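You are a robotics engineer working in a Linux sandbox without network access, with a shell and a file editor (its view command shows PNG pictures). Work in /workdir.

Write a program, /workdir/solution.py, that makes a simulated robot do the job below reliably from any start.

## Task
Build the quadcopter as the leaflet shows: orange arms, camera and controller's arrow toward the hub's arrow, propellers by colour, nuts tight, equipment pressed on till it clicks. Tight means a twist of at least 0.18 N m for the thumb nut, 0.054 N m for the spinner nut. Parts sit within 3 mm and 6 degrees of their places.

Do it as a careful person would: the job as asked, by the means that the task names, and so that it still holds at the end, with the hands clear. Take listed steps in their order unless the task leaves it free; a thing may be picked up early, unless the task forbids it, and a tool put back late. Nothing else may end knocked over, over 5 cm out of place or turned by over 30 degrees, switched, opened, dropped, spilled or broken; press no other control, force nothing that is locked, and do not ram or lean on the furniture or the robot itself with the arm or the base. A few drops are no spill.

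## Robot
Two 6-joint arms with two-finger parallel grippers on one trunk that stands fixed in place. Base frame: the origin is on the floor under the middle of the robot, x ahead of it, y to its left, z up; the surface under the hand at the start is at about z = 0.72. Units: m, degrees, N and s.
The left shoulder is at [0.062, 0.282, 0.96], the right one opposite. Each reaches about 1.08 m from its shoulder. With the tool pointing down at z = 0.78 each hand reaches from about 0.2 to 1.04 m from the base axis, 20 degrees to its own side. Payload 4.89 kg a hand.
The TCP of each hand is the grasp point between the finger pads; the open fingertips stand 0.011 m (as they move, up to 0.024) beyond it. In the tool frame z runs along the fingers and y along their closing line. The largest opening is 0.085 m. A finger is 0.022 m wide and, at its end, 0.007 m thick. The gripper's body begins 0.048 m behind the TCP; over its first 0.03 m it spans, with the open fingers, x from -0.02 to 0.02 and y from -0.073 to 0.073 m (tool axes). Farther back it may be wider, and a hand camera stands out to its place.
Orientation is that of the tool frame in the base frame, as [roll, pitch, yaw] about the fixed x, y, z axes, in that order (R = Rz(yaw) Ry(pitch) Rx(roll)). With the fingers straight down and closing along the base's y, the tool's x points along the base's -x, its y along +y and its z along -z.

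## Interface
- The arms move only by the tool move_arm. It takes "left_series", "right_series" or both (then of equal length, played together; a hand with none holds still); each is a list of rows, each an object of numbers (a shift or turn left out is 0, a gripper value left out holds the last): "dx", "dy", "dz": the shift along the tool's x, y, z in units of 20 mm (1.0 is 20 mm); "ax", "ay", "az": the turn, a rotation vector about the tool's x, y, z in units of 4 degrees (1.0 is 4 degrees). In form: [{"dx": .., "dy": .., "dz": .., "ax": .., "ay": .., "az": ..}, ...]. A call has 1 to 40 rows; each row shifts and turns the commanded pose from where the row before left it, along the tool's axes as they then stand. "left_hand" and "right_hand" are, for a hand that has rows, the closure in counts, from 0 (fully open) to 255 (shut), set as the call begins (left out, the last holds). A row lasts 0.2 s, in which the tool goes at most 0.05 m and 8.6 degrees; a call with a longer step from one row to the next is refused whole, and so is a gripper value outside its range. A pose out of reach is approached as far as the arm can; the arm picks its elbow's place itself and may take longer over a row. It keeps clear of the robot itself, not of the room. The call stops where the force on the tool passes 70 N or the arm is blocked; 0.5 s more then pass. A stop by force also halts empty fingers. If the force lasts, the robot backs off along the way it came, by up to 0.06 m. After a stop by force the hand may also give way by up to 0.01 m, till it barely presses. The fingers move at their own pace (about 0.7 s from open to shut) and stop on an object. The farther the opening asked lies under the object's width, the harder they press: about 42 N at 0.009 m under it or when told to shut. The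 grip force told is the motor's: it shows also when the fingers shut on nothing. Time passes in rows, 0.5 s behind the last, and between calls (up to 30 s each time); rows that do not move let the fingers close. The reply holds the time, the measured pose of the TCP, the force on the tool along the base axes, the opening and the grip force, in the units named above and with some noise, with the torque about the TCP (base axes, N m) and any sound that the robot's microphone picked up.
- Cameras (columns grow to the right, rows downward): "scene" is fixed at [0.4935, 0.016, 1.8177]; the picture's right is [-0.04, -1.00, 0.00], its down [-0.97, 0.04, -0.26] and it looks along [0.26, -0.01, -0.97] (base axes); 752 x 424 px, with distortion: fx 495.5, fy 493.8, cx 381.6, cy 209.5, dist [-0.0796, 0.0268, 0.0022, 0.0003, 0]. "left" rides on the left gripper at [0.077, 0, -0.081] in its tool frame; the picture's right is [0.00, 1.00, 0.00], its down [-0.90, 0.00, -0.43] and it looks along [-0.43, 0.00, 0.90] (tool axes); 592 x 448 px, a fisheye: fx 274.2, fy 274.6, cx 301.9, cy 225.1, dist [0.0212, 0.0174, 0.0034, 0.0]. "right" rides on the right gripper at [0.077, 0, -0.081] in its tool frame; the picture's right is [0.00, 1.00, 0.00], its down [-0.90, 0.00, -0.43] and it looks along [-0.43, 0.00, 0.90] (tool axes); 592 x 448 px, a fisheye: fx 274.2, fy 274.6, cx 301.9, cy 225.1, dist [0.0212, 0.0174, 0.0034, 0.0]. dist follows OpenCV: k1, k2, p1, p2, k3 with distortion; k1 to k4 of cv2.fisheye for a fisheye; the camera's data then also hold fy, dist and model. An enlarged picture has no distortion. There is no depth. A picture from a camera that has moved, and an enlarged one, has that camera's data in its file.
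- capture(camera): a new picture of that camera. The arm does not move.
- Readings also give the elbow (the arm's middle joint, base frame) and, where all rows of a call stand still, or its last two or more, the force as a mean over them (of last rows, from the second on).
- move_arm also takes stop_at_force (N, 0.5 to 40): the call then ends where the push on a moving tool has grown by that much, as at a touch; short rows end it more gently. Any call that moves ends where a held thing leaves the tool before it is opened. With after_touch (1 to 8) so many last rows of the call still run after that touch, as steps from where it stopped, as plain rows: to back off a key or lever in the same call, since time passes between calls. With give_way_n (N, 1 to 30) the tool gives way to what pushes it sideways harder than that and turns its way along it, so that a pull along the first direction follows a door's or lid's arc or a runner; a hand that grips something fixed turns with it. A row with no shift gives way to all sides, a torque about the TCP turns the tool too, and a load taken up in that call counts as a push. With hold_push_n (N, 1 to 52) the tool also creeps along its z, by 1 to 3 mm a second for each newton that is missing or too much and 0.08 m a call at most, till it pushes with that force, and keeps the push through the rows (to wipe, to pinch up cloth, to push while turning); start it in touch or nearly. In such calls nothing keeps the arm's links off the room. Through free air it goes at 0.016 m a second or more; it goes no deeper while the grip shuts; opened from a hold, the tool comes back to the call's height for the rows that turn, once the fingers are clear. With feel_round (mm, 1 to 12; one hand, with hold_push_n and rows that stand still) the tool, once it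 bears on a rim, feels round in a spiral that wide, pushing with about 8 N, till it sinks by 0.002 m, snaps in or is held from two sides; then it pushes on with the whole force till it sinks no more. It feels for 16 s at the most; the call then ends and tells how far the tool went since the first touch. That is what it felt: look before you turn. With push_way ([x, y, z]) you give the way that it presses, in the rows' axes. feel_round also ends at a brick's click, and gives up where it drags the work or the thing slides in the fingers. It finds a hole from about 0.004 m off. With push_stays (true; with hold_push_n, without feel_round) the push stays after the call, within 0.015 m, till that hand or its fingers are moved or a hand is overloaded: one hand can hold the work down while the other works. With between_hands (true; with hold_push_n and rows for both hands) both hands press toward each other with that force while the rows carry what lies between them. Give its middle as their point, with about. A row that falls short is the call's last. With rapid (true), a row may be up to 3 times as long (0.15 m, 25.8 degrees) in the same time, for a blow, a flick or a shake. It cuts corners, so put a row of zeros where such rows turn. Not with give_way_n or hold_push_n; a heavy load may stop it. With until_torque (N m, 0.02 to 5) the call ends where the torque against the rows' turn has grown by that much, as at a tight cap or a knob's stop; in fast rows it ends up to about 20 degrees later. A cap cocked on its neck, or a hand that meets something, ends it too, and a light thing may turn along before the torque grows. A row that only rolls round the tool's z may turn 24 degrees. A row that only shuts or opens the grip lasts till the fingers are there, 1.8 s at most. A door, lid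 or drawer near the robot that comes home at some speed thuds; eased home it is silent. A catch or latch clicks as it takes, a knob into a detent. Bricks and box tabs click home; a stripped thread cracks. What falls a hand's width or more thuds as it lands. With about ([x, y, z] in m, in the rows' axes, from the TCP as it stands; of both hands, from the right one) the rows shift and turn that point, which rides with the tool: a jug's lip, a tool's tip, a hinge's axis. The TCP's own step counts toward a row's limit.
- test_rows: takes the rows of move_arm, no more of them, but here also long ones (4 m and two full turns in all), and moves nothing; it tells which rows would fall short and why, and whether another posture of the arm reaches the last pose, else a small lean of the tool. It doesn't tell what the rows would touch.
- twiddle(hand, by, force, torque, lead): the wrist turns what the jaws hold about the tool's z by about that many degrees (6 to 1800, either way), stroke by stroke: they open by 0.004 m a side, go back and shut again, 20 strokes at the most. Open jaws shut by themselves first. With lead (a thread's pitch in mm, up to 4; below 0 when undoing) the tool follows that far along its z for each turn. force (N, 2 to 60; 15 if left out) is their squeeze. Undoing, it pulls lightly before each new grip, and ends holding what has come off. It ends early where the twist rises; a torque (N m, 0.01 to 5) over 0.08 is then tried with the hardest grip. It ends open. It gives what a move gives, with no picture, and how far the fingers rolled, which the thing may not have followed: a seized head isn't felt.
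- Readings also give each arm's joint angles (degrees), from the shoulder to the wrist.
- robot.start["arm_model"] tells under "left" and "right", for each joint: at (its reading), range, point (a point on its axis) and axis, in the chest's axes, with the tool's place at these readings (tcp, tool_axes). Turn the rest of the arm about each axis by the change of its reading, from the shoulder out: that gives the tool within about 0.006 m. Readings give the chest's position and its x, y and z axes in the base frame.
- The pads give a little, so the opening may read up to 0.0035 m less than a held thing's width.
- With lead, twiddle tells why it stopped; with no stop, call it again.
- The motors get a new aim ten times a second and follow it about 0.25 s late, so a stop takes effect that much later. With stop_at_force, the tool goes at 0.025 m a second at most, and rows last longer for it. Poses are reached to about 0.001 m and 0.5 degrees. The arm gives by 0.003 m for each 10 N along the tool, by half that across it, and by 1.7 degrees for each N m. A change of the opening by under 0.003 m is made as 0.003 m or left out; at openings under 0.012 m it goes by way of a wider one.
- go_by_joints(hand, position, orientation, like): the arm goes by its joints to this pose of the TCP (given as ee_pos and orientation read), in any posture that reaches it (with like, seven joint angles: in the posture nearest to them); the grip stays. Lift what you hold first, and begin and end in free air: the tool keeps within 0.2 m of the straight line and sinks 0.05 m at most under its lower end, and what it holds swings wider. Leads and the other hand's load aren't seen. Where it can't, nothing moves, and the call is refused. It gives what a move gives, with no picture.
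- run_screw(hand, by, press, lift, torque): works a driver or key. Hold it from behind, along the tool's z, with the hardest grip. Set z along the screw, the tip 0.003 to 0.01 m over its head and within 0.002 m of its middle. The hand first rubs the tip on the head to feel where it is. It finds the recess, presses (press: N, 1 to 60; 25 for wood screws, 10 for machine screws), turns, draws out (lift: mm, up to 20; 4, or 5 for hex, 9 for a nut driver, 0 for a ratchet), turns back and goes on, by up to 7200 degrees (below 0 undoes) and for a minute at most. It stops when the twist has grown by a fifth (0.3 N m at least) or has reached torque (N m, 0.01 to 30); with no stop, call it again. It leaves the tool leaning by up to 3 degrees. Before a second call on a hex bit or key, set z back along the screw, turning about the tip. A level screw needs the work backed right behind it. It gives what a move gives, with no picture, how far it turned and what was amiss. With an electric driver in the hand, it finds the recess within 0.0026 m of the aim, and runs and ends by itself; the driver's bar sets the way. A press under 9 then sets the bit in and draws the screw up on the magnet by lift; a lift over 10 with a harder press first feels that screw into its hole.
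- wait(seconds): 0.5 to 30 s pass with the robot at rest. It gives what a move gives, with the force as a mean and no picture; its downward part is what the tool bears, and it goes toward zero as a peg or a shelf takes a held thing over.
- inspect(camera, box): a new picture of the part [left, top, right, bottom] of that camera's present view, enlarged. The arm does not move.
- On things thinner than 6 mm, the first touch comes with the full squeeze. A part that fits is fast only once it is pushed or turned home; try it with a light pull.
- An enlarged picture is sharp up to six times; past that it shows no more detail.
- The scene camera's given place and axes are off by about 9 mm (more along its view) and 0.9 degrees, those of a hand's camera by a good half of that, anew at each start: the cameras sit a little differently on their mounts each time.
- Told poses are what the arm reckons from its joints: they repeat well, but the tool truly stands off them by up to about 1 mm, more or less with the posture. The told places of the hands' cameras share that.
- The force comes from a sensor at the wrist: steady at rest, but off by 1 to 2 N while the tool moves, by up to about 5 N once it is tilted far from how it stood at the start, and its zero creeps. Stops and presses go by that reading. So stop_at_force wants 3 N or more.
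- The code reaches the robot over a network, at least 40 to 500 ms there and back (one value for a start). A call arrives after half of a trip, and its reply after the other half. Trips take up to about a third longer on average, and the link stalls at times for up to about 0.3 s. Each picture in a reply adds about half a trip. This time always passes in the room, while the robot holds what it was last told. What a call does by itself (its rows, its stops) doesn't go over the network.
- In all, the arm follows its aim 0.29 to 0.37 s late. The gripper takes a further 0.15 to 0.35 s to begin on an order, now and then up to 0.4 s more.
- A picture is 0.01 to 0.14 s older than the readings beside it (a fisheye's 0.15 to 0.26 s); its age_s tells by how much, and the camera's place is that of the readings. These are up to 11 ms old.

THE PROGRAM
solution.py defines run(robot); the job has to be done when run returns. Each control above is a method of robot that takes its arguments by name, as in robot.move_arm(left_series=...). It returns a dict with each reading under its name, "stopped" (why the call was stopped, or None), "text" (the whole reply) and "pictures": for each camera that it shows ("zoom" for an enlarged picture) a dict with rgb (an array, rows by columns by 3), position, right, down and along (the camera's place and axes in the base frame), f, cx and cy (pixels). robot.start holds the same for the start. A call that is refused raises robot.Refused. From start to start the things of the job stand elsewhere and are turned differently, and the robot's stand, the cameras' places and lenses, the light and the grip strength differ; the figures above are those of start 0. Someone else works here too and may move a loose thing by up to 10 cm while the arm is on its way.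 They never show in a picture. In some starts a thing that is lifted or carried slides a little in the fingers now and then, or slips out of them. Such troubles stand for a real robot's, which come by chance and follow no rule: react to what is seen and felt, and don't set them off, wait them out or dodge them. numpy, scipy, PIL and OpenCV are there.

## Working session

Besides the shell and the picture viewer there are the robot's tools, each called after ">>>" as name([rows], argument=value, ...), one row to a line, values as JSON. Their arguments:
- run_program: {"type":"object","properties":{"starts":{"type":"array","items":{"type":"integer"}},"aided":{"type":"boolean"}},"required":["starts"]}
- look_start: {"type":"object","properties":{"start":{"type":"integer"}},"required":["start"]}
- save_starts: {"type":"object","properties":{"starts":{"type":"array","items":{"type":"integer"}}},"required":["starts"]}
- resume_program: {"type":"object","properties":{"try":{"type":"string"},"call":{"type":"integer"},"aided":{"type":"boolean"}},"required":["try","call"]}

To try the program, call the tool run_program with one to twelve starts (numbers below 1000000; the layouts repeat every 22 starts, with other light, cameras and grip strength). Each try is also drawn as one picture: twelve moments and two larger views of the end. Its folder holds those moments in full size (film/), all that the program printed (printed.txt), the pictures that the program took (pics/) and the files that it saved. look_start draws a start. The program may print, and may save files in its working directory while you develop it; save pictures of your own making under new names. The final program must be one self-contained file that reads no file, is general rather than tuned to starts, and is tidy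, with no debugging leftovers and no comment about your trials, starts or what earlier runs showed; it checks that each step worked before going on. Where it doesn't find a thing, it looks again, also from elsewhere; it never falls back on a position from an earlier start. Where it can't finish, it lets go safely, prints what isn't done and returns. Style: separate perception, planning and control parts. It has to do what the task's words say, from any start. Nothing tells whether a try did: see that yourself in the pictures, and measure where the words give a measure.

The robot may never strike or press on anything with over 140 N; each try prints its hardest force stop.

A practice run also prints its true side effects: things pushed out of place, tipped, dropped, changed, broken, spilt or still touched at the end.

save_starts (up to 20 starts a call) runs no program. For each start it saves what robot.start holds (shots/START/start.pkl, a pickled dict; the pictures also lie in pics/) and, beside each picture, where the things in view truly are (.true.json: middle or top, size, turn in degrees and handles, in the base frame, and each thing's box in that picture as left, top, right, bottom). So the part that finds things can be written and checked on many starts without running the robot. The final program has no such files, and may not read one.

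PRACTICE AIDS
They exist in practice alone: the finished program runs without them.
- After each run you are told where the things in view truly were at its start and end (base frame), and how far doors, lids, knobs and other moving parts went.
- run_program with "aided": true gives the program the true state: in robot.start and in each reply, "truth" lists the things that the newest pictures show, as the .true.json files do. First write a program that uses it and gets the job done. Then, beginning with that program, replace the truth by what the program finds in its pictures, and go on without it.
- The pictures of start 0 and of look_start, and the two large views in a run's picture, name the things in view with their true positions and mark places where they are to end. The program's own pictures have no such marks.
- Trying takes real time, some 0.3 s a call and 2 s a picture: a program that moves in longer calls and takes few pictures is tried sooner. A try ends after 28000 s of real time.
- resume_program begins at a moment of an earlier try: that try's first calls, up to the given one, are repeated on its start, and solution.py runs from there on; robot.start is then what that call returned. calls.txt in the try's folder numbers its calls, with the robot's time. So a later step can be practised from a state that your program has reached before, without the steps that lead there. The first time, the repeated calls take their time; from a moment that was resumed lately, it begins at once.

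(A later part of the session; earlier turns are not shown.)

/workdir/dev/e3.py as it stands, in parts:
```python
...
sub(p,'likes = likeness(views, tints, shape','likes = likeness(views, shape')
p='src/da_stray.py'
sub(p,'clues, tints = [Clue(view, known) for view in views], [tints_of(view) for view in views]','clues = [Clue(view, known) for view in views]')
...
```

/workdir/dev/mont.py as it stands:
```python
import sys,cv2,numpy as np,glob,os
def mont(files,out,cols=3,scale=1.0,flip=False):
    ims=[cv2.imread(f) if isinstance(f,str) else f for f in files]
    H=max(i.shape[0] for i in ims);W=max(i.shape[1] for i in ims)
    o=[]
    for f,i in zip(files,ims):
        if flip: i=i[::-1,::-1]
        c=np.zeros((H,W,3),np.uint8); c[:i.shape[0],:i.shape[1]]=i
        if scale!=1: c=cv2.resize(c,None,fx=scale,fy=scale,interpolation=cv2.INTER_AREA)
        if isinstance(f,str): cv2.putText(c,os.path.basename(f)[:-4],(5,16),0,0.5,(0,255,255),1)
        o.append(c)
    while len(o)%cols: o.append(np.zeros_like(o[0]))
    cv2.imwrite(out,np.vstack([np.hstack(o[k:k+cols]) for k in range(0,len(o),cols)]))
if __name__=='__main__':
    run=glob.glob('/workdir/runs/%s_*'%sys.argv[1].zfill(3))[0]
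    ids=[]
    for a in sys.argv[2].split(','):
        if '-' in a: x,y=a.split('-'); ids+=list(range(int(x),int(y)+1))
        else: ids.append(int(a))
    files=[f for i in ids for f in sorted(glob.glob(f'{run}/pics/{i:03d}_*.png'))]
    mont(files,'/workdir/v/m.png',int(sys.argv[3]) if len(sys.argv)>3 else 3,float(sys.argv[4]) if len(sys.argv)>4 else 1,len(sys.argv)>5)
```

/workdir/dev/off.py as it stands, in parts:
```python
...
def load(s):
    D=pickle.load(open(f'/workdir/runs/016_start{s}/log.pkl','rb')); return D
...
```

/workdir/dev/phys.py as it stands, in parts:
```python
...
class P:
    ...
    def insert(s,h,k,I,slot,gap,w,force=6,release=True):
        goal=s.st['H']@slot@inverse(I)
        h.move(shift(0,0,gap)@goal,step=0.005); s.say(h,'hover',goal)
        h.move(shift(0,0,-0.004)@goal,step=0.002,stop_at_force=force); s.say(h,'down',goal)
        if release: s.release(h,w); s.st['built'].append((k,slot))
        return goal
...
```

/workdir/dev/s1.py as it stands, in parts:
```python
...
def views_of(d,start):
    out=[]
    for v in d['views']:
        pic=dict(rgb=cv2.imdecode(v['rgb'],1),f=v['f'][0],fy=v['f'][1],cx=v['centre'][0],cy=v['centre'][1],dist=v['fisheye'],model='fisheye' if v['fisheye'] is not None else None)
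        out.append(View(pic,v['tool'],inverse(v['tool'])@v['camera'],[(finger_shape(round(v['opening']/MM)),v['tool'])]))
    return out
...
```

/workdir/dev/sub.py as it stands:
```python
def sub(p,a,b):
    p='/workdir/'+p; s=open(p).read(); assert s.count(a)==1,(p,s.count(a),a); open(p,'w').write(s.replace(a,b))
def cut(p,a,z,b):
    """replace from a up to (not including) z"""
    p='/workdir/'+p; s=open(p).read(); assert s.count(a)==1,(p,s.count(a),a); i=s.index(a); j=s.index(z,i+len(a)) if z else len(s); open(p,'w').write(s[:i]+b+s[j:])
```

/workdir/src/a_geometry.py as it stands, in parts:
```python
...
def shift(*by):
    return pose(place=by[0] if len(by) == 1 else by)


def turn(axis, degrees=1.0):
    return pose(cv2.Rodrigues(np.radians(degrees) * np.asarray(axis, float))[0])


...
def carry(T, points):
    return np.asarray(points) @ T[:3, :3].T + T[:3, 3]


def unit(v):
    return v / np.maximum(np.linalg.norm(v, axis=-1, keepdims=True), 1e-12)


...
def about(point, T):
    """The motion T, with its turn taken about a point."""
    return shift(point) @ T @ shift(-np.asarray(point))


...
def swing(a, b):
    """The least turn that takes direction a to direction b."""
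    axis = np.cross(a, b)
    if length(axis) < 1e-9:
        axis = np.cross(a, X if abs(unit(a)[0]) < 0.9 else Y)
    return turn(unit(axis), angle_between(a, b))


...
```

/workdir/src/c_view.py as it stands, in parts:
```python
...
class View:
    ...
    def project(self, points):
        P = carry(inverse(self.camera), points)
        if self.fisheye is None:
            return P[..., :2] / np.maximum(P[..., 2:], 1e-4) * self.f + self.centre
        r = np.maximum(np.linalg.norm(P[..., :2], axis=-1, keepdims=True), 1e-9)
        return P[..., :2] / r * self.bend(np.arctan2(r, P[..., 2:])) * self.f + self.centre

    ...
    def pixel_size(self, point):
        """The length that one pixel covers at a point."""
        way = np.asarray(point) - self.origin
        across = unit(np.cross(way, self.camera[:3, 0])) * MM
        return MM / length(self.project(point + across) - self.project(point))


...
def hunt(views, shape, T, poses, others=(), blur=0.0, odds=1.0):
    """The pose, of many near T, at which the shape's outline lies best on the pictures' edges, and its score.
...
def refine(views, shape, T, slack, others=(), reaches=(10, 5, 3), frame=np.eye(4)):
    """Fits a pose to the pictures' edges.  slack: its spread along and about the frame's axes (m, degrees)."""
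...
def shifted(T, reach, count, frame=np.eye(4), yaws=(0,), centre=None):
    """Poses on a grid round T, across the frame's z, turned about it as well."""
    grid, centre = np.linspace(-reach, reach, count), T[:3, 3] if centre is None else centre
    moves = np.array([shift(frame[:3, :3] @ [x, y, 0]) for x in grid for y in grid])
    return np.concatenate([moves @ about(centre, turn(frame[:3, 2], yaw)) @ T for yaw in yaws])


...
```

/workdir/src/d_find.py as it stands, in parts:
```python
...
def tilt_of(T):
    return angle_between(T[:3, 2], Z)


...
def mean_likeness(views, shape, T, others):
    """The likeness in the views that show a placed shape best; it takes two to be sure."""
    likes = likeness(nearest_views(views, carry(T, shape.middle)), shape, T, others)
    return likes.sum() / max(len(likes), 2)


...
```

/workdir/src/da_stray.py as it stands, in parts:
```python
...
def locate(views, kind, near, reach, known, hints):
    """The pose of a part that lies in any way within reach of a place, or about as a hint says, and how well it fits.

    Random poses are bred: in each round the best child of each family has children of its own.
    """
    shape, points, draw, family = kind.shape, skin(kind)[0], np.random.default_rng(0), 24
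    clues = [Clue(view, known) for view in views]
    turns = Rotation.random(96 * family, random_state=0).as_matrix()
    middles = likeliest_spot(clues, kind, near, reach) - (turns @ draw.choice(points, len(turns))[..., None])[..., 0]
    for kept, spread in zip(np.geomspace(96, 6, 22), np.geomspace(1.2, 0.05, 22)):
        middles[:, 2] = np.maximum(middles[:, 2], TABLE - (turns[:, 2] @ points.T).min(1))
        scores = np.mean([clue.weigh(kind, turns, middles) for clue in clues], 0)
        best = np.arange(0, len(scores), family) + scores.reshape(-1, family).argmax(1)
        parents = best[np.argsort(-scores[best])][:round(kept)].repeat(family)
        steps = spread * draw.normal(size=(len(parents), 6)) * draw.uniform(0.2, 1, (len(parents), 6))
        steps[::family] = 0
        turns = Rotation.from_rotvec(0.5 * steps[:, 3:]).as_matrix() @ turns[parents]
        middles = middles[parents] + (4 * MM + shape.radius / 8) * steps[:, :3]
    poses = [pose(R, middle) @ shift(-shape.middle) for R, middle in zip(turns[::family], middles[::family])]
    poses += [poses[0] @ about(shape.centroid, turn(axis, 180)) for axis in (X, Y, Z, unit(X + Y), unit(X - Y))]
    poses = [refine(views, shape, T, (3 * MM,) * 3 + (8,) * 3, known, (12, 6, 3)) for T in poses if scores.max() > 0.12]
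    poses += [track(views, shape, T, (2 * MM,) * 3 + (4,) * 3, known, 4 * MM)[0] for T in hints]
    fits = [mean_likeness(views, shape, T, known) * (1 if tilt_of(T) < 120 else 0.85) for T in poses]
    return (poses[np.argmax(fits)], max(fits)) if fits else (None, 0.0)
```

```bash
cd /workdir; cat dev/s1.py dev/t12.py dev/core.py; ls runs/*/keep/loc*.pkl | wc -l; grep -n "def spinner_shape" -A8 src/b_parts.py;  grep -n "def propeller_shape" -A12 src/b_parts.py
```

```text
import sys; sys.path.insert(0,'/workdir/dev')
from core import *
def views_of(d,start):
    out=[]
    for v in d['views']:
        pic=dict(rgb=cv2.imdecode(v['rgb'],1),f=v['f'][0],fy=v['f'][1],cx=v['centre'][0],cy=v['centre'][1],dist=v['fisheye'],model='fisheye' if v['fisheye'] is not None else None)
        out.append(View(pic,v['tool'],inverse(v['tool'])@v['camera'],[(finger_shape(round(v['opening']/MM)),v['tool'])]))
    return out
if __name__=='__main__':
    d=pickle.load(open('/workdir/runs/018_start2/keep/stock001.pkl','rb')); V=views_of(d,None); c=Chart(V)
    im=np.dstack([c.layers[0,0],c.bare*255,c.table*255]).astype(np.uint8); cv2.imwrite('/workdir/v/m2.png',im[::-1,::-1])
"""redo stocks"""
from s1 import *
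import core
KN={s.kind.name:s.kind for s in STEPS}
L=core.locate
def loc(*a):
    P,q=L(*a); print('    locate',a[1].name,'%.2f'%q,P is not None and ((P[:3,3]*1000).round(),'t%.0f'%tilt_of(P))); return P,q
core.locate=loc
for f in sys.argv[1:]:
    d=pickle.load(open(f'/workdir/runs/{f.split("/")[0]}/keep/stock{f.split("/")[1]}.pkl','rb')); V=views_of(d,None); B=Bench()
    B.built=[Thing(KN[n],T,STEPS[k]) for k,(n,T) in enumerate(d['built'])]; t=time.time(); B.take_stock(V)
    st=STEPS[len(B.built)]; seat=B.part(st.carrier).pose@st.seat if st.carrier else np.eye(4)
    new=['%s%s t%.0f%s'%(x.kind.name,(x.pose[:3,3]*1000).round(),tilt_of(x.pose),' astray'*x.astray) for x in B.loose if not any(n==x.kind.name and length(carry(T,x.kind.shape.middle)-x.middle)<.006 for n,T in d['loose'])]
    print(f,len(B.loose),len(d['loose']),'seat',(seat[:3,3]*1000).round(),'new:',new,'%.0fs'%(time.time()-t),flush=True)
import glob,os,pickle,sys,json,time
for _f in sorted(glob.glob('/workdir/src/*.py')):
    exec(compile(open(_f).read(),_f,'exec'))
sys.path.insert(0,'/workdir/dev')
from mont import mont
np.set_printoptions(suppress=True,precision=3,linewidth=200)
def told(pic):
    R=np.stack([pic['right'],pic['down'],pic['along']],1); u,_,v=np.linalg.svd(R)
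    return pose(u@v,pic['position'])
def draw(view,shape,T,others=(),im=None,col=(0,0,255),sp=3):
    im=view.rgb[:,:,::-1].copy() if im is None else im
    o=Outline(view,shape,T,others,sp)
    for u in o.pixels: 
        x,y=np.round(u).astype(int); im[y,x]=col
    return im
264
76:def spinner_shape():
77-    return Shape([lathe([(8.4, 0), (9, 0.8), (9, 11.5)], 'chrome'), lathe([(8.5, 11.5), (8.5, 11.9)], 'black'),
78-                  lathe([(9, 11.9), (7, 17.7), (3, 21.8)], 'chrome'), lathe([(2.7, -0.03), (2.7, 0.2)], 'black')])
79-
80-
81-LEAFLET = Shape([stack([(98, 212, 0), (3, 212, 285)], 'white', 98)])
82-PAD_WIDTH, WIDEST = 22 * MM, 85 * MM
83-CAMERA_MOUNT = pose(np.array([[0, 1, 0], [-0.9028, 0, -0.4301], [-0.4301, 0, 0.9028]]).T, (0.077, 0, -0.0813))
84-
67:def propeller_shape(colour, twist):
68-    solids = [lathe([(7.4, 0), (7.4, 10.9)], colour), hole(2.75, 10.9)]
69-    widths = ((7, 4.4), (17, 7.85), (30, 9.26), (47, 7.87), (58, 5.2), (63.5, 1.6))
70-    for s in (-1, 1):
71-        solids.append(Solid([(s * r * MM, s * j * w * MM, (z + j * w * twist) * MM)
72-                             for r, w in widths for j in (-1, 1) for z in (5.3, 6.3)], colour))
73-    return Shape(solids)
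74-
75-
76-def spinner_shape():
77-    return Shape([lathe([(8.4, 0), (9, 0.8), (9, 11.5)], 'chrome'), lathe([(8.5, 11.5), (8.5, 11.9)], 'black'),
78-                  lathe([(9, 11.9), (7, 17.7), (3, 21.8)], 'chrome'), lathe([(2.7, -0.03), (2.7, 0.2)], 'black')])
79-
```

```bash
cd /workdir; sed -n 95,300p src/c_view.py
```

```text
        self.view = view
        eye = carry(inverse(T), view.origin)
        a, b = shape.points[shape.ends[:, 0]], shape.points[shape.ends[:, 1]]
        facing = (shape.sides * (eye - a)[:, None]).sum(2) > 0
        edges = np.nonzero((facing[:, 0] != facing[:, 1]) | (facing[:, 0] & shape.sharp))[0]
        spans = np.linalg.norm(view.project(carry(T, a[edges])) - view.project(carry(T, b[edges])), axis=1)
        run = np.r_[0, np.cumsum(np.minimum(spans, 900))]
        marks = np.arange(spacing / 2, run[-1], spacing)
        k = np.searchsorted(run, marks) - 1
        edge, share = edges[k], ((marks - run[k]) / (run[k + 1] - run[k]))[:, None]
        local = a[edge] * (1 - share) + b[edge] * share
        shown = view.inside(view.project(carry(T, local)), 5)
        edge, local = edge[shown], local[shown]

        points = carry(T, local)
        sight = points - view.origin
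        depth = np.linalg.norm(sight, axis=1)
        along = unit(b[edge] - a[edge]) @ T[:3, :3].T
        pixel = view.pixel_size(carry(T, shape.middle))
        aside = unit(np.cross(along, sight)) * pixel * 1.2
        bodies = [(shape, T)] + list(others) + view.blockers
        far, colour, normal, owner = (np.stack(np.split(m, 2)) for m in cast(
            bodies, view.origin, unit(np.vstack([sight - aside, sight + aside]))))
        far = np.minimum(far, 9.0)
        near = 7 * pixel + np.where(shape.sharp[edge], 0.3, 2.5) * MM
        own = ((owner == 0) & (abs(far - depth) < near)).any(0)
        free = far.min(0) > depth - near
        painted = colour[0] != colour[1]
        folded = ((normal[0] * normal[1]).sum(1) < 0.8) | (abs(far[0] - far[1]) > 12 * pixel + MM)
        keep = own & free & (painted | folded)

        self.local, self.pixels = local[keep], view.project(points[keep])
        tangent = unit(view.project(points[keep] + along[keep] * 1e-4) - self.pixels)
        self.normal = tangent[:, ::-1] * [1, -1]
        self.normal *= np.sign(((view.project(points[keep] + aside[keep]) - self.pixels) * self.normal).sum(1))[:, None]
        self.weight, colours = np.where(painted[keep], 1.0, 0.4), colour[:, keep]
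        change = LAB[colours[1]] - LAB[colours[0]]
        self.change = unit(change)
        self.sure = np.clip(np.linalg.norm(change, axis=1) / 40, 0, 1) * (colours != COLOUR['steel']).all(0)
        self.found = self.strength = None

    def __len__(self):
        return len(self.local)

    def response(self, reach, step=1.0):
        """How much the picture looks like each edge, at offsets across it."""
        offsets = np.arange(-reach - 2 * step, reach + 2.5 * step, step)
        line = self.pixels[:, None] + self.normal[:, None] * offsets[None, :, None]
        tangent = (self.normal[:, ::-1] * [1, -1])[:, None]
        profile = sum(sample(self.view.lab, line + k * tangent) for k in (-1.2, 0, 1.2)) / 3
        slope = (profile[:, 2:] - profile[:, :-2]) / (2 * step)
        size = np.linalg.norm(slope, axis=2)
        agree = (slope * self.change[:, None]).sum(2) / (size + 1e-6)
        return offsets[1:-1], size * (1 - 0.45 * self.sure[:, None] * (1 - agree)) * self.view.inside(line[:, 1:-1], 1)

    def search(self, reach):
        """Keeps the three best edges of the picture across each point."""
        offsets, r = self.response(max(reach, 2), 0.5 if reach <= 4 else 1.0)
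        left, mid, right = r[:, :-2], r[:, 1:-1], r[:, 2:]
        peaks = np.where((mid > left) & (mid >= right) & (mid > 1.2), mid, 0)
        best = np.argsort(-peaks, axis=1)[:, :3]
        l, m, r = (np.take_along_axis(v, best, 1) for v in (left, mid, right))
        fine = np.clip(0.5 * (l - r) / np.minimum(l - 2 * m + r, -1e-6), -0.5, 0.5)
        self.found = offsets[1:-1][best] + fine * (offsets[1] - offsets[0])
        peak = np.take_along_axis(peaks, best, 1)
        self.strength = peak / (peak + 4) * np.sqrt(peak / (peak[:, :1] + 1e-6))

    def across(self, T, camera=None):
        """How far each point lies across its edge from where it was sampled."""
        points = carry(T if camera is None else self.view.camera @ inverse(camera) @ T, self.local)
        return ((self.view.project(points) - self.pixels) * self.normal).sum(1)

    def match(self, at, spread):
        """The miss of each point to its likeliest picture edge, and a weight for it."""
        miss = at[:, None] - self.found
        weight = self.strength / (1 + (miss / spread) ** 2) ** 2
        best = weight.argmax(1)[:, None]
        return np.take_along_axis(miss, best, 1)[:, 0], np.take_along_axis(weight, best, 1)[:, 0] * self.weight


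def settle(outlines, place, slack, spread, start, rounds=5):
    """Robust least squares for the unknowns x; place(x, k) gives outline k's pose and camera.

    slack is each unknown's spread about zero.  Gives x and its covariance.
    """
    x, n = np.array(start, float), len(slack)
    slopes = [np.stack([(o.across(*place(x + 1e-5 * e, k)) - o.across(*place(x, k))) / 1e-5 for e in np.eye(n)], 1)
              for k, o in enumerate(outlines)]
    for r in range(rounds):
        H, g = np.diag(1 / np.square(slack)), x / np.square(slack)
        for k, (o, J) in enumerate(zip(outlines, slopes)):
            miss, weight = o.match(o.across(*place(x, k)), spread * (1.6 - 0.9 * r / (rounds - 1)))
            weight = weight / (4 * max(spread, 1.0) ** 2)
            H, g = H + J.T @ (J * weight[:, None]), g + J.T @ (weight * miss)
        x = x - np.linalg.solve(H, g)
    return x, np.linalg.inv(H)


def hunt(views, shape, T, poses, others=(), blur=0.0, odds=1.0):
    """The pose, of many near T, at which the shape's outline lies best on the pictures' edges, and its score.

    odds: how likely each pose is on other grounds.
    """
    total, count = np.zeros(len(poses)), 8.0
    for view in views:
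        pixel = view.pixel_size(carry(T, shape.middle))
        outline = Outline(view, shape, T, others, max(7.0, blur / pixel))
        if len(outline):
            pixels = view.project(outline.local @ poses[:, :3, :3].transpose(0, 2, 1) + poses[:, None, :3, 3])
            slope = sum(sample(g, pixels) * outline.normal[:, k, None] for k, g in enumerate(view.slopes(blur / pixel)))
            size = np.linalg.norm(slope, axis=2)
            size *= 1 - 0.45 * outline.sure * (1 - (slope * outline.change).sum(2) / (size + 1e-6))
            total += (size / (size + 3) * outline.weight * view.inside(pixels, 0)).sum(1)
            count += outline.weight.sum()
    total *= odds / count
    return poses[total.argmax()], total.max()


def refine(views, shape, T, slack, others=(), reaches=(10, 5, 3), frame=np.eye(4)):
    """Fits a pose to the pictures' edges.  slack: its spread along and about the frame's axes (m, degrees)."""
    pivot = pose(frame[:3, :3], carry(T, shape.middle))
    back, x = inverse(pivot) @ T, np.zeros(6)
    for reach in reaches:
        outlines = [Outline(view, shape, pivot @ nudge(x) @ back, others) for view in views]
        outlines = [outline for outline in outlines if len(outline)]
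        for outline in outlines:
            outline.search(reach)
        x, _ = settle(outlines, lambda x, k: (pivot @ nudge(x) @ back, None),
                      np.r_[slack[:3], np.radians(slack[3:])], reach / 2.5, x)
    return pivot @ nudge(x) @ back


def agreement(views, shape, T, others=(), spread=1.2):
    """The share of the shape's outline that lies on the pictures' edges, within some pixels or 0.2 mm."""
    hits, total = 0.0, 0.0
    for view in views:
        outline, near = Outline(view, shape, T, others), max(spread, 0.2 * MM / view.pixel_size(carry(T, shape.middle)))
        if len(outline):
            outline.search(max(round(1.5 * near), 3))
            hits, total = hits + outline.match(np.zeros(len(outline)), near)[1].sum(), total + outline.weight.sum()
    return hits / (total + 3)


def shifted(T, reach, count, frame=np.eye(4), yaws=(0,), centre=None):
    """Poses on a grid round T, across the frame's z, turned about it as well."""
    grid, centre = np.linspace(-reach, reach, count), T[:3, 3] if centre is None else centre
    moves = np.array([shift(frame[:3, :3] @ [x, y, 0]) for x in grid for y in grid])
    return np.concatenate([moves @ about(centre, turn(frame[:3, 2], yaw)) @ T for yaw in yaws])


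def track(views, shape, T, slack, others, reach, yaw=0.0, frame=np.eye(4)):
    """Follows a shape from about T to where the pictures show it.  Gives its pose and their agreement."""
    poses = shifted(T, reach, 13, frame, np.linspace(-yaw, yaw, 5) if yaw else (0,), carry(T, shape.middle))
    T = refine(views, shape, hunt(views, shape, T, poses, others, reach / 12)[0], slack, others, frame=frame)
    return T, agreement(views, shape, T, others, 2.0)


def track_held(view, shape, T, pads, others):
    """Follows a held shape, which sits about as at T or has turned, sagged and tipped between the pads.

    pads: a frame between them, with y across the jaws and z as near to downward as they allow.
    """
    def best_of(moves):
        poses = pads @ np.array(moves) @ inverse(pads) @ T
        return hunt([view], shape, T, poses, others, max(0.25 * MM, shape.radius / 200))[0]

    turned = best_of([turn(Z, yaw) for yaw in sorted(range(-12, 13), key=abs)])
    firm, fit = track([view], shape, turned, (1.5 * MM, 0.7 * MM, 0.3 * MM, 0.7, 1.2, 1.5), others, 2.5 * MM, 2, pads)
    roll = turn(Z, rotation_vector(inverse(pads) @ firm @ inverse(T) @ pads)[2])
    tips = [turn(Y, pitch) @ roll for pitch in np.linspace(-12, 12, max(17, int(shape.radius / (2 * MM))))]
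    sags = [shift(x * MM, 0, z * MM) for x in (-0.5, 0, 0.5) for z in np.arange(0, 7, 0.4)]
    sagged = best_of([sag @ tip for sag in sags for tip in tips])
    sagged = refine([view], shape, sagged, (0.3 * MM, 0.7 * MM, 2 * MM, 0.7, 4, 1.5), others, frame=pads)
    sagged_fit = agreement([view], shape, sagged, others, 2.0)
    sunk = (inverse(pads) @ sagged @ inverse(T) @ pads)[2, 3]
    return (sagged, sagged_fit) if sagged_fit > fit + (-0.02 if sunk > 1.2 * MM else 0.1) else (firm, fit)


def fit_mount(views, shape, T):
    """Finds where a hand's camera truly sits, from pictures of a level shape taken from several sides.

    Gives the camera's pose on the hand, the shape's pose, and how well the two explain the pictures.
    """
    sightings = []
    for view in views:
        tries = [shift(view.camera[:3, 2] * depth * MM) @ T for depth in (-14, 0, 14)]
        tries = [hunt([view], shape, P, shifted(P, 16 * MM, 23, view.camera, (-4, 0, 4)))[0] for P in tries]
        tries = [refine([view], shape, P, (8 * MM,) * 3 + (1, 1, 3)) for P in tries]
        sightings.append(inverse(view.camera) @ max(tries, key=lambda P: agreement([view], shape, P)))
    slack = np.r_[[10 * MM] * 3, np.radians([1, 1, 1]), 30 * MM, 30 * MM, 0.7 * MM, np.radians([0.15, 0.15, 10])]

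    def misses(x):
        gaps = [inverse(T @ nudge(x[6:])) @ view.tool @ CAMERA_MOUNT @ nudge(x[:6]) @ seen
                for view, seen in zip(views, sightings)]
        return np.r_[np.ravel([np.r_[gap[:3, 3] / MM, rotation_vector(gap) * 2] for gap in gaps]), x / slack]

    x = least_squares(misses, np.zeros(12), x_scale=slack, loss='soft_l1').x
    for reach in (6, 3):
        for view in views:
            view.camera = view.tool @ CAMERA_MOUNT @ nudge(x[:6])
        outlines = [Outline(view, shape, T @ nudge(x[6:])) for view in views]
        for outline in outlines:
            outline.search(reach)
        x, _ = settle(outlines, lambda x, k: (T @ nudge(x[6:]), views[k].tool @ CAMERA_MOUNT @ nudge(x[:6])),
                      slack, reach / 2.5, x)
    return CAMERA_MOUNT @ nudge(x[:6]), T @ nudge(x[6:]), agreement(views, shape, T @ nudge(x[6:]), spread=2.0)
```

```bash
cd /workdir/dev; cat > t19.py <<'E'
from s1 import *
KN={s.kind.name:s.kind for s in STEPS}
ims=[]
for f in sys.argv[1:]:
    d=pickle.load(open(f,'rb')); V=views_of(d,None); kind=KN[d['kind']]; shape=kind.shape; known=[(KN[n].shape,Q) for n,Q in d['others']]
    P=d['P']; t=time.time()
    up=about(carry(P,shape.middle),swing(P[:3,2],Z))@P
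    grid=np.concatenate([shifted(shift(0,0,dz*MM)@up,8*MM,9) for dz in range(-10,11,2)])
    U=hunt(V,shape,up,grid,known,MM)[0]
    U=refine(V,shape,U,(3*MM,)*3+(8,)*3,known,(12,6,3))
    a,b=mean_likeness(V,shape,P,known),mean_likeness(V,shape,U,known)
    print(f.split('/')[-3],f[-7:-4],kind.name,len(V),'old %.2f t%.0f'%(a,tilt_of(P)),'up %.2f t%.0f'%(b,tilt_of(U)),(U[:3,3]*1000).round(1),'WIN' if b>a else '','%.1f'%(time.time()-t),flush=True)
E
python3 t19.py ../runs/028_start73/keep/loc3*.pkl
```

```text
028_start73 305 spinner nut 4 old 0.26 t57 up 0.27 t1 [574.1 -39.6 747.2] WIN 0.6
028_start73 308 spinner nut 3 old 0.14 t57 up 0.36 t0 [574.7 -39.6 748.8] WIN 0.3
028_start73 311 spinner nut 4 old 0.25 t120 up 0.26 t1 [574.6 -39.9 745.7] WIN 0.1
028_start73 314 spinner nut 3 old 0.14 t119 up 0.31 t1 [574.7 -39.5 748.8] WIN 0.3
028_start73 317 spinner nut 4 old 0.26 t78 up 0.25 t1 [574.  -40.3 747.2]  0.1
028_start73 320 spinner nut 3 old 0.12 t78 up 0.35 t0 [574.7 -39.7 748.8] WIN 0.3
028_start73 323 spinner nut 4 old 0.26 t82 up 0.25 t1 [574.8 -39.9 747. ]  0.2
028_start73 326 spinner nut 3 old 0.12 t84 up 0.32 t1 [574.6 -39.6 748.9] WIN 0.4
028_start73 329 spinner nut 4 old 0.24 t61 up 0.27 t1 [574.4 -40.3 745.9] WIN 0.2
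028_start73 332 spinner nut 3 old 0.14 t60 up 0.31 t0 [574.7 -39.6 749. ] WIN 0.3
028_start73 335 spinner nut 4 old 0.27 t29 up 0.25 t1 [574.4 -39.2 746.6]  0.1
028_start73 338 spinner nut 3 old 0.18 t25 up 0.31 t0 [574.8 -39.5 748.7] WIN 0.3
028_start73 341 spinner nut 4 old 0.26 t30 up 0.29 t0 [574.8 -40.1 747.4] WIN 0.1
028_start73 344 spinner nut 3 old 0.14 t32 up 0.35 t0 [574.7 -39.6 748.9] WIN 0.3
028_start73 347 spinner nut 4 old 0.25 t53 up 0.27 t0 [574.4 -40.  746.1] WIN 0.1
028_start73 350 spinner nut 3 old 0.12 t53 up 0.33 t0 [574.6 -39.5 748.9] WIN 0.3
028_start73 353 spinner nut 4 old 0.26 t110 up 0.22 t0 [574.7 -39.7 747.3]  0.1
028_start73 356 spinner nut 3 old 0.13 t114 up 0.31 t1 [574.7 -39.6 748.9] WIN 0.3
028_start73 359 spinner nut 4 old 0.26 t56 up 0.26 t1 [574.5 -40.1 746.5] WIN 0.2
028_start73 362 spinner nut 3 old 0.17 t56 up 0.31 t0 [574.9 -39.5 748.5] WIN 0.3
028_start73 365 spinner nut 4 old 0.26 t55 up 0.27 t1 [574.2 -40.  745.4] WIN 0.1
028_start73 368 spinner nut 3 old 0.14 t56 up 0.34 t0 [574.6 -39.7 748.9] WIN 0.3
028_start73 371 spinner nut 4 old 0.29 t125 up 0.26 t1 [574.7 -39.6 746.7]  0.1
028_start73 374 spinner nut 3 old 0.13 t124 up 0.30 t0 [574.7 -39.7 749.1] WIN 0.3
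028_start73 377 spinner nut 4 old 0.29 t44 up 0.31 t1 [574.4 -40.3 747.2] WIN 0.1
028_start73 380 spinner nut 3 old 0.16 t43 up 0.29 t1 [574.6 -39.4 749.2] WIN 0.3
```

```bash
cd /workdir/dev; python3 t19.py $(ls ../runs/*/keep/loc*.pkl | grep -v 028_start73/keep/loc3) 2>&1 | grep "WIN\|Error" | awk '{ if ($(NF-7)>0.0) print }' | cut -c1-130 | head -70
```

```text
020_start1 051 top deck 2 old 0.73 t0 up 0.73 t0 [1077.9  295.1  720.8] WIN 1.1
020_start12 176 spinner nut 2 old 0.13 t2 up 0.39 t0 [589.5 208.7 719.9] WIN 0.2
020_start13 233 spinner nut 2 old 0.11 t5 up 0.37 t1 [ 480.7 -369.6  719.7] WIN 0.2
020_start15 035 green propeller 4 old 0.00 t133 up 0.01 t2 [615.2 -52.5 738.7] WIN 0.2
020_start15 143 green propeller 2 old 0.72 t0 up 0.72 t0 [ 589.3 -482.1  720.3] WIN 0.2
020_start15 213 spinner nut 2 old 0.17 t27 up 0.32 t1 [560.4 220.1 719.3] WIN 0.3
020_start18 124 thumb nut 2 old 0.20 t54 up 0.56 t0 [ 570.5 -141.5  754.8] WIN 0.2
020_start18 128 thumb nut 3 old 0.46 t0 up 0.46 t0 [ 570.  -142.2  755.3] WIN 0.3
020_start5 211 spinner nut 2 old 0.17 t19 up 0.38 t1 [610.  170.7 720.3] WIN 0.2
021_start0 228 spinner nut 2 old 0.13 t13 up 0.36 t0 [639.8  60.4 719.4] WIN 0.2
021_start18 227 spinner nut 2 old 0.15 t20 up 0.34 t0 [570.1  69.9 719.5] WIN 0.2
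021_start9 169 spinner nut 2 old 0.14 t3 up 0.39 t1 [609.6  40.3 719. ] WIN 0.2
022_start17 166 spinner nut 2 old 0.23 t107 up 0.23 t1 [ 549.8 -293.2  720. ] WIN 0.2
022_start4 185 spinner nut 4 old 0.11 t51 up 0.12 t0 [336.6 -32.9 724.2] WIN 0.2
022_start4 217 spinner nut 2 old 0.04 t103 up 0.11 t1 [488.1 124.7 728.6] WIN 0.2
022_start4 222 spinner nut 2 old 0.03 t100 up 0.05 t1 [550.  120.3 709.1] WIN 0.2
022_start4 225 spinner nut 4 old 0.11 t51 up 0.14 t0 [335.5 -30.9 721.2] WIN 0.2
022_start4 241 spinner nut 2 old 0.09 t74 up 0.14 t1 [454.7 -58.  771. ] WIN 0.2
023_start24 099 camera 2 old 0.03 t97 up 0.03 t1 [632.4 191.  774.3] WIN 0.1
023_start28 093 battery 4 old 0.60 t1 up 0.61 t1 [594.8  91.6 754. ] WIN 0.2
023_start28 105 battery 3 old 0.63 t0 up 0.63 t0 [596.2  91.8 754.5] WIN 0.4
023_start28 217 spinner nut 2 old 0.19 t11 up 0.35 t0 [ 819.3 -260.6  719.2] WIN 0.2
023_start29 118 battery 3 old 0.57 t14 up 0.57 t14 [444.4 -28.7 760.2] WIN 0.4
023_start29 151 canopy 4 old 0.71 t4 up 0.72 t3 [456.9 -60.5 772.3] WIN 0.2
023_start32 157 green propeller 2 old 0.66 t0 up 0.66 t0 [560.1 -83.6 748.8] WIN 0.2
023_start32 190 spinner nut 2 old 0.23 t10 up 0.31 t4 [ 883.1 -161.9  719.2] WIN 0.2
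024_start24 084 camera 4 old 0.57 t104 up 0.65 t2 [567.   40.4 756.3] WIN 0.2
024_start24 207 spinner nut 2 old 0.41 t1 up 0.42 t1 [ 678.8 -199.5  718.6] WIN 0.2
024_start25 067 thumb nut 2 old 0.46 t2 up 0.46 t1 [825.9  21.6 720. ] WIN 0.2
024_start28 093 battery 4 old 0.59 t1 up 0.59 t1 [598.3  93.2 754. ] WIN 0.2
024_start28 221 spinner nut 4 old 0.34 t0 up 0.35 t0 [507.8 -44.1 785.5] WIN 0.1
024_start28 224 spinner nut 3 old 0.31 t0 up 0.31 t0 [508.8 -43.9 787.1] WIN 0.3
024_start28 250 spinner nut 4 old 0.04 t107 up 0.06 t1 [557.3 -21.8 706.7] WIN 0.2
024_start28 257 spinner nut 4 old 0.07 t126 up 0.10 t1 [560.6 121.4 710.4] WIN 0.1
024_start28 271 spinner nut 2 old 0.03 t90 up 0.06 t2 [668.6 -14.9 708.4] WIN 0.2
024_start28 274 spinner nut 4 old 0.07 t112 up 0.10 t0 [573.  113.5 727.5] WIN 0.2
024_start28 293 spinner nut 4 old 0.10 t93 up 0.11 t2 [644.3 -25.1 715.9] WIN 0.2
024_start28 299 spinner nut 4 old 0.15 t0 up 0.23 t1 [673.9 124.3 781.5] WIN 0.2
024_start28 305 spinner nut 4 old 0.08 t122 up 0.11 t0 [572.9 105.8 716. ] WIN 0.1
024_start28 322 spinner nut 4 old 0.08 t123 up 0.10 t0 [569.9 104.  719.6] WIN 0.1
024_start28 327 spinner nut 4 old 0.06 t119 up 0.07 t2 [576.9 103.4 716.9] WIN 0.1
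024_start28 338 spinner nut 4 old 0.08 t89 up 0.11 t0 [571.8 105.6 718.9] WIN 0.1
025_start33 007 canopy 2 old 0.00 t0 up 0.01 t3 [ 994.4 -420.3  730.3] WIN 0.3
028_start68 190 spinner nut 2 old 0.09 t1 up 0.11 t4 [933.1 152.7 720.9] WIN 0.2
028_start68 225 spinner nut 4 old 0.14 t0 up 0.20 t1 [627.   32.6 773.8] WIN 0.2
028_start68 231 spinner nut 4 old 0.05 t92 up 0.05 t1 [512.7 -95.8 716.1] WIN 0.3
028_start68 234 spinner nut 2 old 0.06 t110 up 0.12 t2 [929.6 154.6 725.8] WIN 0.2
028_start68 237 spinner nut 4 old 0.07 t96 up 0.09 t0 [531.4  14.4 728.7] WIN 0.1
028_start68 240 spinner nut 2 old 0.07 t0 up 0.07 t2 [ 607.1 -188.1  729.9] WIN 0.2
028_start68 243 spinner nut 4 old 0.11 t83 up 0.12 t0 [353.6 -30.6 789.2] WIN 0.1
028_start68 246 spinner nut 2 old 0.07 t0 up 0.07 t1 [412.8 -91.4 722. ] WIN 0.2
028_start68 249 spinner nut 4 old 0.05 t100 up 0.10 t1 [ 586.9 -105.7  715.4] WIN 0.2
028_start68 252 spinner nut 2 old 0.07 t0 up 0.07 t1 [ 501.6 -300.2  730.1] WIN 0.2
028_start68 255 spinner nut 4 old 0.06 t96 up 0.08 t0 [531.6  17.3 728.8] WIN 0.1
028_start68 258 spinner nut 2 old 0.07 t0 up 0.07 t0 [ 593.5 -191.4  710. ] WIN 0.2
028_start68 261 spinner nut 4 old 0.10 t63 up 0.12 t0 [349.5 -33.7 777.9] WIN 0.1
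028_start68 267 spinner nut 4 old 0.07 t101 up 0.10 t0 [ 587.2 -103.1  712.8] WIN 0.1
028_start68 270 spinner nut 2 old 0.07 t0 up 0.07 t0 [ 511.6 -310.7  710. ] WIN 0.2
028_start68 273 spinner nut 4 old 0.07 t92 up 0.09 t1 [513.4  27.6 709.2] WIN 0.1
028_start68 276 spinner nut 2 old 0.02 t91 up 0.02 t2 [888.5 338.8 723.6] WIN 0.2
028_start68 282 spinner nut 2 old 0.07 t0 up 0.10 t1 [418.8 -85.7 720.5] WIN 0.2
028_start68 291 spinner nut 4 old 0.08 t93 up 0.10 t0 [532.8  16.4 729. ] WIN 0.1
028_start68 294 spinner nut 2 old 0.07 t0 up 0.07 t1 [ 955.9 -479.4  728. ] WIN 0.2
028_start68 297 spinner nut 4 old 0.12 t52 up 0.13 t1 [348.3 -38.2 772.8] WIN 0.1
028_start68 300 spinner nut 2 old 0.07 t0 up 0.08 t1 [419.1 -68.5 710.1] WIN 0.2
028_start71 127 controller 3 old 0.35 t87 up 0.54 t0 [621.4   9.7 757.8] WIN 0.3
028_start71 134 controller 4 old 0.55 t10 up 0.57 t1 [ 551.9 -109.4  757.8] WIN 0.2
028_start71 137 controller 3 old 0.41 t4 up 0.55 t1 [ 553.1 -108.6  756.9] WIN 0.4
028_start71 218 white propeller 4 old 0.69 t1 up 0.69 t2 [656.7  35.3 770.3] WIN 0.2
028_start71 253 spinner nut 4 old 0.09 t57 up 0.09 t0 [361.4 -75.7 716.3] WIN 0.1
```

```bash
cd /workdir; sed -n 418,470p runs/028_start71/log.txt | cut -c1-170; ls runs/028_start71/pics | tail -30 | tr '\n' ' '
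```

```text
 955 2638   TAKE spinner nut left [0.0 0.0 2.0] lean 0/0 skew 0 open 34 to [482.0 34.9 782.5] t0
 957 2645    reach_for spinnernut #249 q0.50 [0.2 -0.1 -0.0] [-0.0 -0.0 -3.2] tr -
 960 2653    shut 18.0 F [0.4 0.1 -0.7]
 961 2653    sight_grip spinnernut #250 q0.40 [0.2 0.1 -0.0] [0.0 0.3 2.0] tr -
 963 2661 DROP spinner nut r 114 z 110
 964 2663 SETBACK dropped True
 964 2663 STEP 16 spinner nut cpu 453
 990 2705    follow build #251 q0.57 [0.0 -0.6 -0.1] [-0.0 0.0 -0.3] 
 990 2705    follow build #252 q0.56 [0.0 0.0 -0.1] [-0.0 0.0 -0.0] 
 990 2705    locate spinner nut #253 q0.09 at [362.8 -68.1 731.5] tr - cpu5
 990 2705    stock True missing [] cpu12
 994 2726    identify spinner nut #255 q0.02 at [487.0 83.5 729.0] moved [-13.0 13.3 -1.9] tr - cpu2
 994 2726    locate spinner nut #256 q0.05 at [506.6 72.1 720.1] tr - cpu2
 994 2726 SETBACK the spinner nut is not where it was seen True
 994 2726 STEP 16 spinner nut cpu 469
1019 2769    follow build #257 q0.57 [0.1 -0.4 -0.2] [-0.0 0.0 0.0] 
1019 2769    follow build #258 q0.57 [0.0 -0.0 -0.1] [-0.0 -0.0 -0.0] 
1019 2769    locate spinner nut #259 q0.11 at [375.2 54.0 773.3] tr - cpu5
1019 2769    stock True missing [] cpu12
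1023 2791    identify spinner nut #261 q0.48 at [919.3 -167.4 729.0] moved [0.2 3.4 -0.0] tr - cpu2
1023 2791   TAKE spinner nut right [3.0 -0.0 5.5] lean 0/0 skew 0 open 34 to [714.6 100.6 729.0] t90
1026 2808    reach_for spinnernut #262 q0.47 [-0.0 -0.1 0.0] [0.0 0.0 -0.7] tr -
1029 2816    shut 18.0 F [-0.3 2.2 0.6]
1030 2816    sight_grip spinnernut #263 q0.49 [0.1 -0.3 -0.0] [0.2 0.0 -0.0] tr -
1033 2825    held #264 q0.50 [-0.0 -0.0 0.0] [-0.0 0.0 0.0] tr - 
1036 2831    lower from [0.3 0.1 10.1] to [0.6 0.4 0.0] touch F [-0.3 1.4 1.3]
1043 2850    identify spinner nut #265 q0.40 at [711.3 102.6 729.0] moved [-3.3 2.0 0.0] tr - cpu2
1043 2850   TAKE spinner nut left [2.1 0.0 11.2] lean 30/60 skew 0 open 34 to [720.0 110.0 720.0] t0
1045 2868    reach_for spinnernut #266 q0.26 [-0.3 -0.8 0.0] [0.0 -0.0 -0.5] tr -
1048 2875    shut 17.6 F [-0.5 0.8 -0.8]
1049 2875    sight_grip spinnernut #267 q0.30 [-0.1 -0.2 0.0] [0.5 -0.3 0.2] tr -
1052 2886    held #268 q0.43 [-0.0 -0.0 0.0] [-0.3 1.9 2.0] tr - 
1055 2892    lower from [0.2 0.1 9.6] to [0.3 0.1 -0.8] touch F [-1.3 1.2 -1.5]
1061 2905    identify spinner nut #269 q0.37 at [720.5 110.3 720.0] moved [0.5 0.3 0.0] tr - cpu2
1061 2905   TAKE spinner nut left [0.0 0.0 2.0] lean 0/0 skew 0 open 34 to [482.6 34.3 781.9] t0
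1063 2912    reach_for spinnernut #270 q0.52 [0.2 -0.2 0.0] [-0.0 0.0 1.5] tr -
1066 2920    shut 16.9 F [0.0 0.8 0.2]
1067 2920    sight_grip spinnernut #271 q0.36 [0.2 0.2 -0.1] [-0.2 0.1 -2.0] tr -
1070 2928    held #272 q0.62 [0.1 -0.0 0.0] [-0.0 0.3 -3.0] tr - 
1070 2928    sight_anchors orangearm #273 q0.59 [-0.2 3.3 0.0] [0.0 0.0 0.7] tr [-0.2 0.4 0.5] y-0 t0/0
1072 2932    held #274 q0.49 [0.0 0.0 0.0] [0.1 0.3 4.0] tr - 
1072 2932    sight_anchors orangearm #275 q0.46 [0.2 -0.3 0.1] [0.0 0.0 0.0] tr [0.0 0.1 0.5] y-0 t0/0
1074 2936    lower from [0.8 -0.0 11.5] to [-0.1 -0.6 4.9] touch F [0.0 0.6 -1.1]
1075 2987    twiddle 2 720 [-0.2 1.1 -0.8] F [0.1 0.5 -0.8] open 25.9
1077 3040    twiddle 2 720 [-0.1 1.2 -0.3] F [0.7 1.0 -1.6] open 25.9
1079 3100    STOPPED twiddle the twist at the wrist rose to the torque asked for
1079 3100    twiddle 2 690 [-0.5 0.4 -1.4] F [-0.2 0.7 -1.8] open 25.9
1083 3107    sight_anchors orangearm #276 q0.55 [-1.0 -1.0 0.0] [0.0 -0.0 0.1] tr [0.1 0.0 0.6] y0 t0/0
1083 3107    sits spinnernut #277 q0.57 [0.4 -0.0 0.1] [-0.0 0.1 5.9] tr -
1083 3107 DONE 16 h-1 a0 a1 a1 a-2 d0
1083 3107 STEP 17 spinner nut cpu 503
1088 3122    identify spinner nut #278 q0.56 at [886.1 -348.2 729.0] moved [0.1 2.4 0.0] tr - cpu2
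1088 3122   TAKE spinner nut right [3.0 -0.0 5.5] lean 0/0 skew 0 open 34 to [714.6 119.4 729.0] t90
954_zoom.json 954_zoom.png 956_zoom.json 956_zoom.png 958_zoom.json 958_zoom.png 962_zoom.json 962_zoom.png 965_zoom.json 965_zoom.png 967_zoom.json 967_zoom.png 973_zoom.json 973_zoom.png 976_zoom.json 976_zoom.png 978_zoom.json 978_zoom.png 980_zoom.json 980_zoom.png 984_zoom.json 984_zoom.png 988_zoom.json 988_zoom.png 990_zoom.json 990_zoom.png 996_zoom.json 996_zoom.png 998_zoom.json 998_zoom.png 
```

```bash
cd /workdir; python3 - <<'E'
import sys; sys.path.insert(0,'dev')
from sub import sub
sub('src/da_stray.py',"""    poses += [poses[0] @ about(shape.centroid, turn(axis, 180)) for axis in (X, Y, Z, unit(X + Y), unit(X - Y))]
""","""    upright = about(middles[0], swing(poses[0][:3, 2], Z)) @ poses[0]
    around = np.concatenate([shifted(shift(0, 0, rise * MM) @ upright, 8 * MM, 9) for rise in range(-10, 11, 2)])
    poses += [poses[0] @ about(shape.centroid, turn(axis, 180)) for axis in (X, Y, Z, unit(X + Y), unit(X - Y))]
    poses.append(hunt(views, shape, upright, around, known, MM)[0])
""")
sub('src/da_stray.py',"""    Random poses are bred: in each round the best child of each family has children of its own.
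""","""    Random poses are bred: in each round the best child of each family has children of its own.  The best of all is
    also tried turned over and upright, since colours tell little of how a shiny part is turned.
""")
E
ls runs/028_start71/film; tail -5 runs/028_start71/printed.txt; cd dev; python3 - <<'E'
from s1 import *
d=pickle.load(open('/workdir/runs/028_start71/keep/stock391.pkl','rb')) if os.path.exists('/workdir/runs/028_start71/keep/stock391.pkl') else None
print(sorted(glob.glob('/workdir/runs/028_start71/keep/stock*'))[-4:])
d=pickle.load(open(sorted(glob.glob('/workdir/runs/028_start71/keep/stock*'))[-1],'rb'))
V=views_of(d,None); hub=d['built'][0][1][:3,3]; print(hub)
ims=[]
for v in V:
    c=v.project(hub+[0,0,0.02]); s=0.17/v.pixel_size(hub)
    M=np.array([[520/(2*s),0,260-c[0]*520/(2*s)],[0,520/(2*s),260-c[1]*520/(2*s)]])
    ims.append(cv2.warpAffine(v.rgb[:,:,::-1].copy(),M,(520,520),flags=cv2.INTER_CUBIC))
ims=ims[:9]
cv2.imwrite('/workdir/v/m.png',np.vstack([np.hstack(ims[i:i+3]) for i in (0,3,6)]))
E
```

```text
00_0s.png
01_64s.png
02_202s.png
03_323s.png
04_641s.png
05_1095s.png
06_1518s.png
07_1871s.png
08_2560s.png
09_3200s.png
10_4221s.png
11_4663s.png
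Step 9: the spinner nut is not where it was seen.
Step 9: the spinner nut is not where it was seen.
Step 9: the spinner nut is not where it was seen.
Step 9: the spinner nut is not where it was seen.
Not done: spinner nut (step 9).
['/workdir/runs/028_start71/keep/stock373.pkl', '/workdir/runs/028_start71/keep/stock379.pkl', '/workdir/runs/028_start71/keep/stock385.pkl', '/workdir/runs/028_start71/keep/stock391.pkl']
[ 0.566 -0.055  0.72 ]
```

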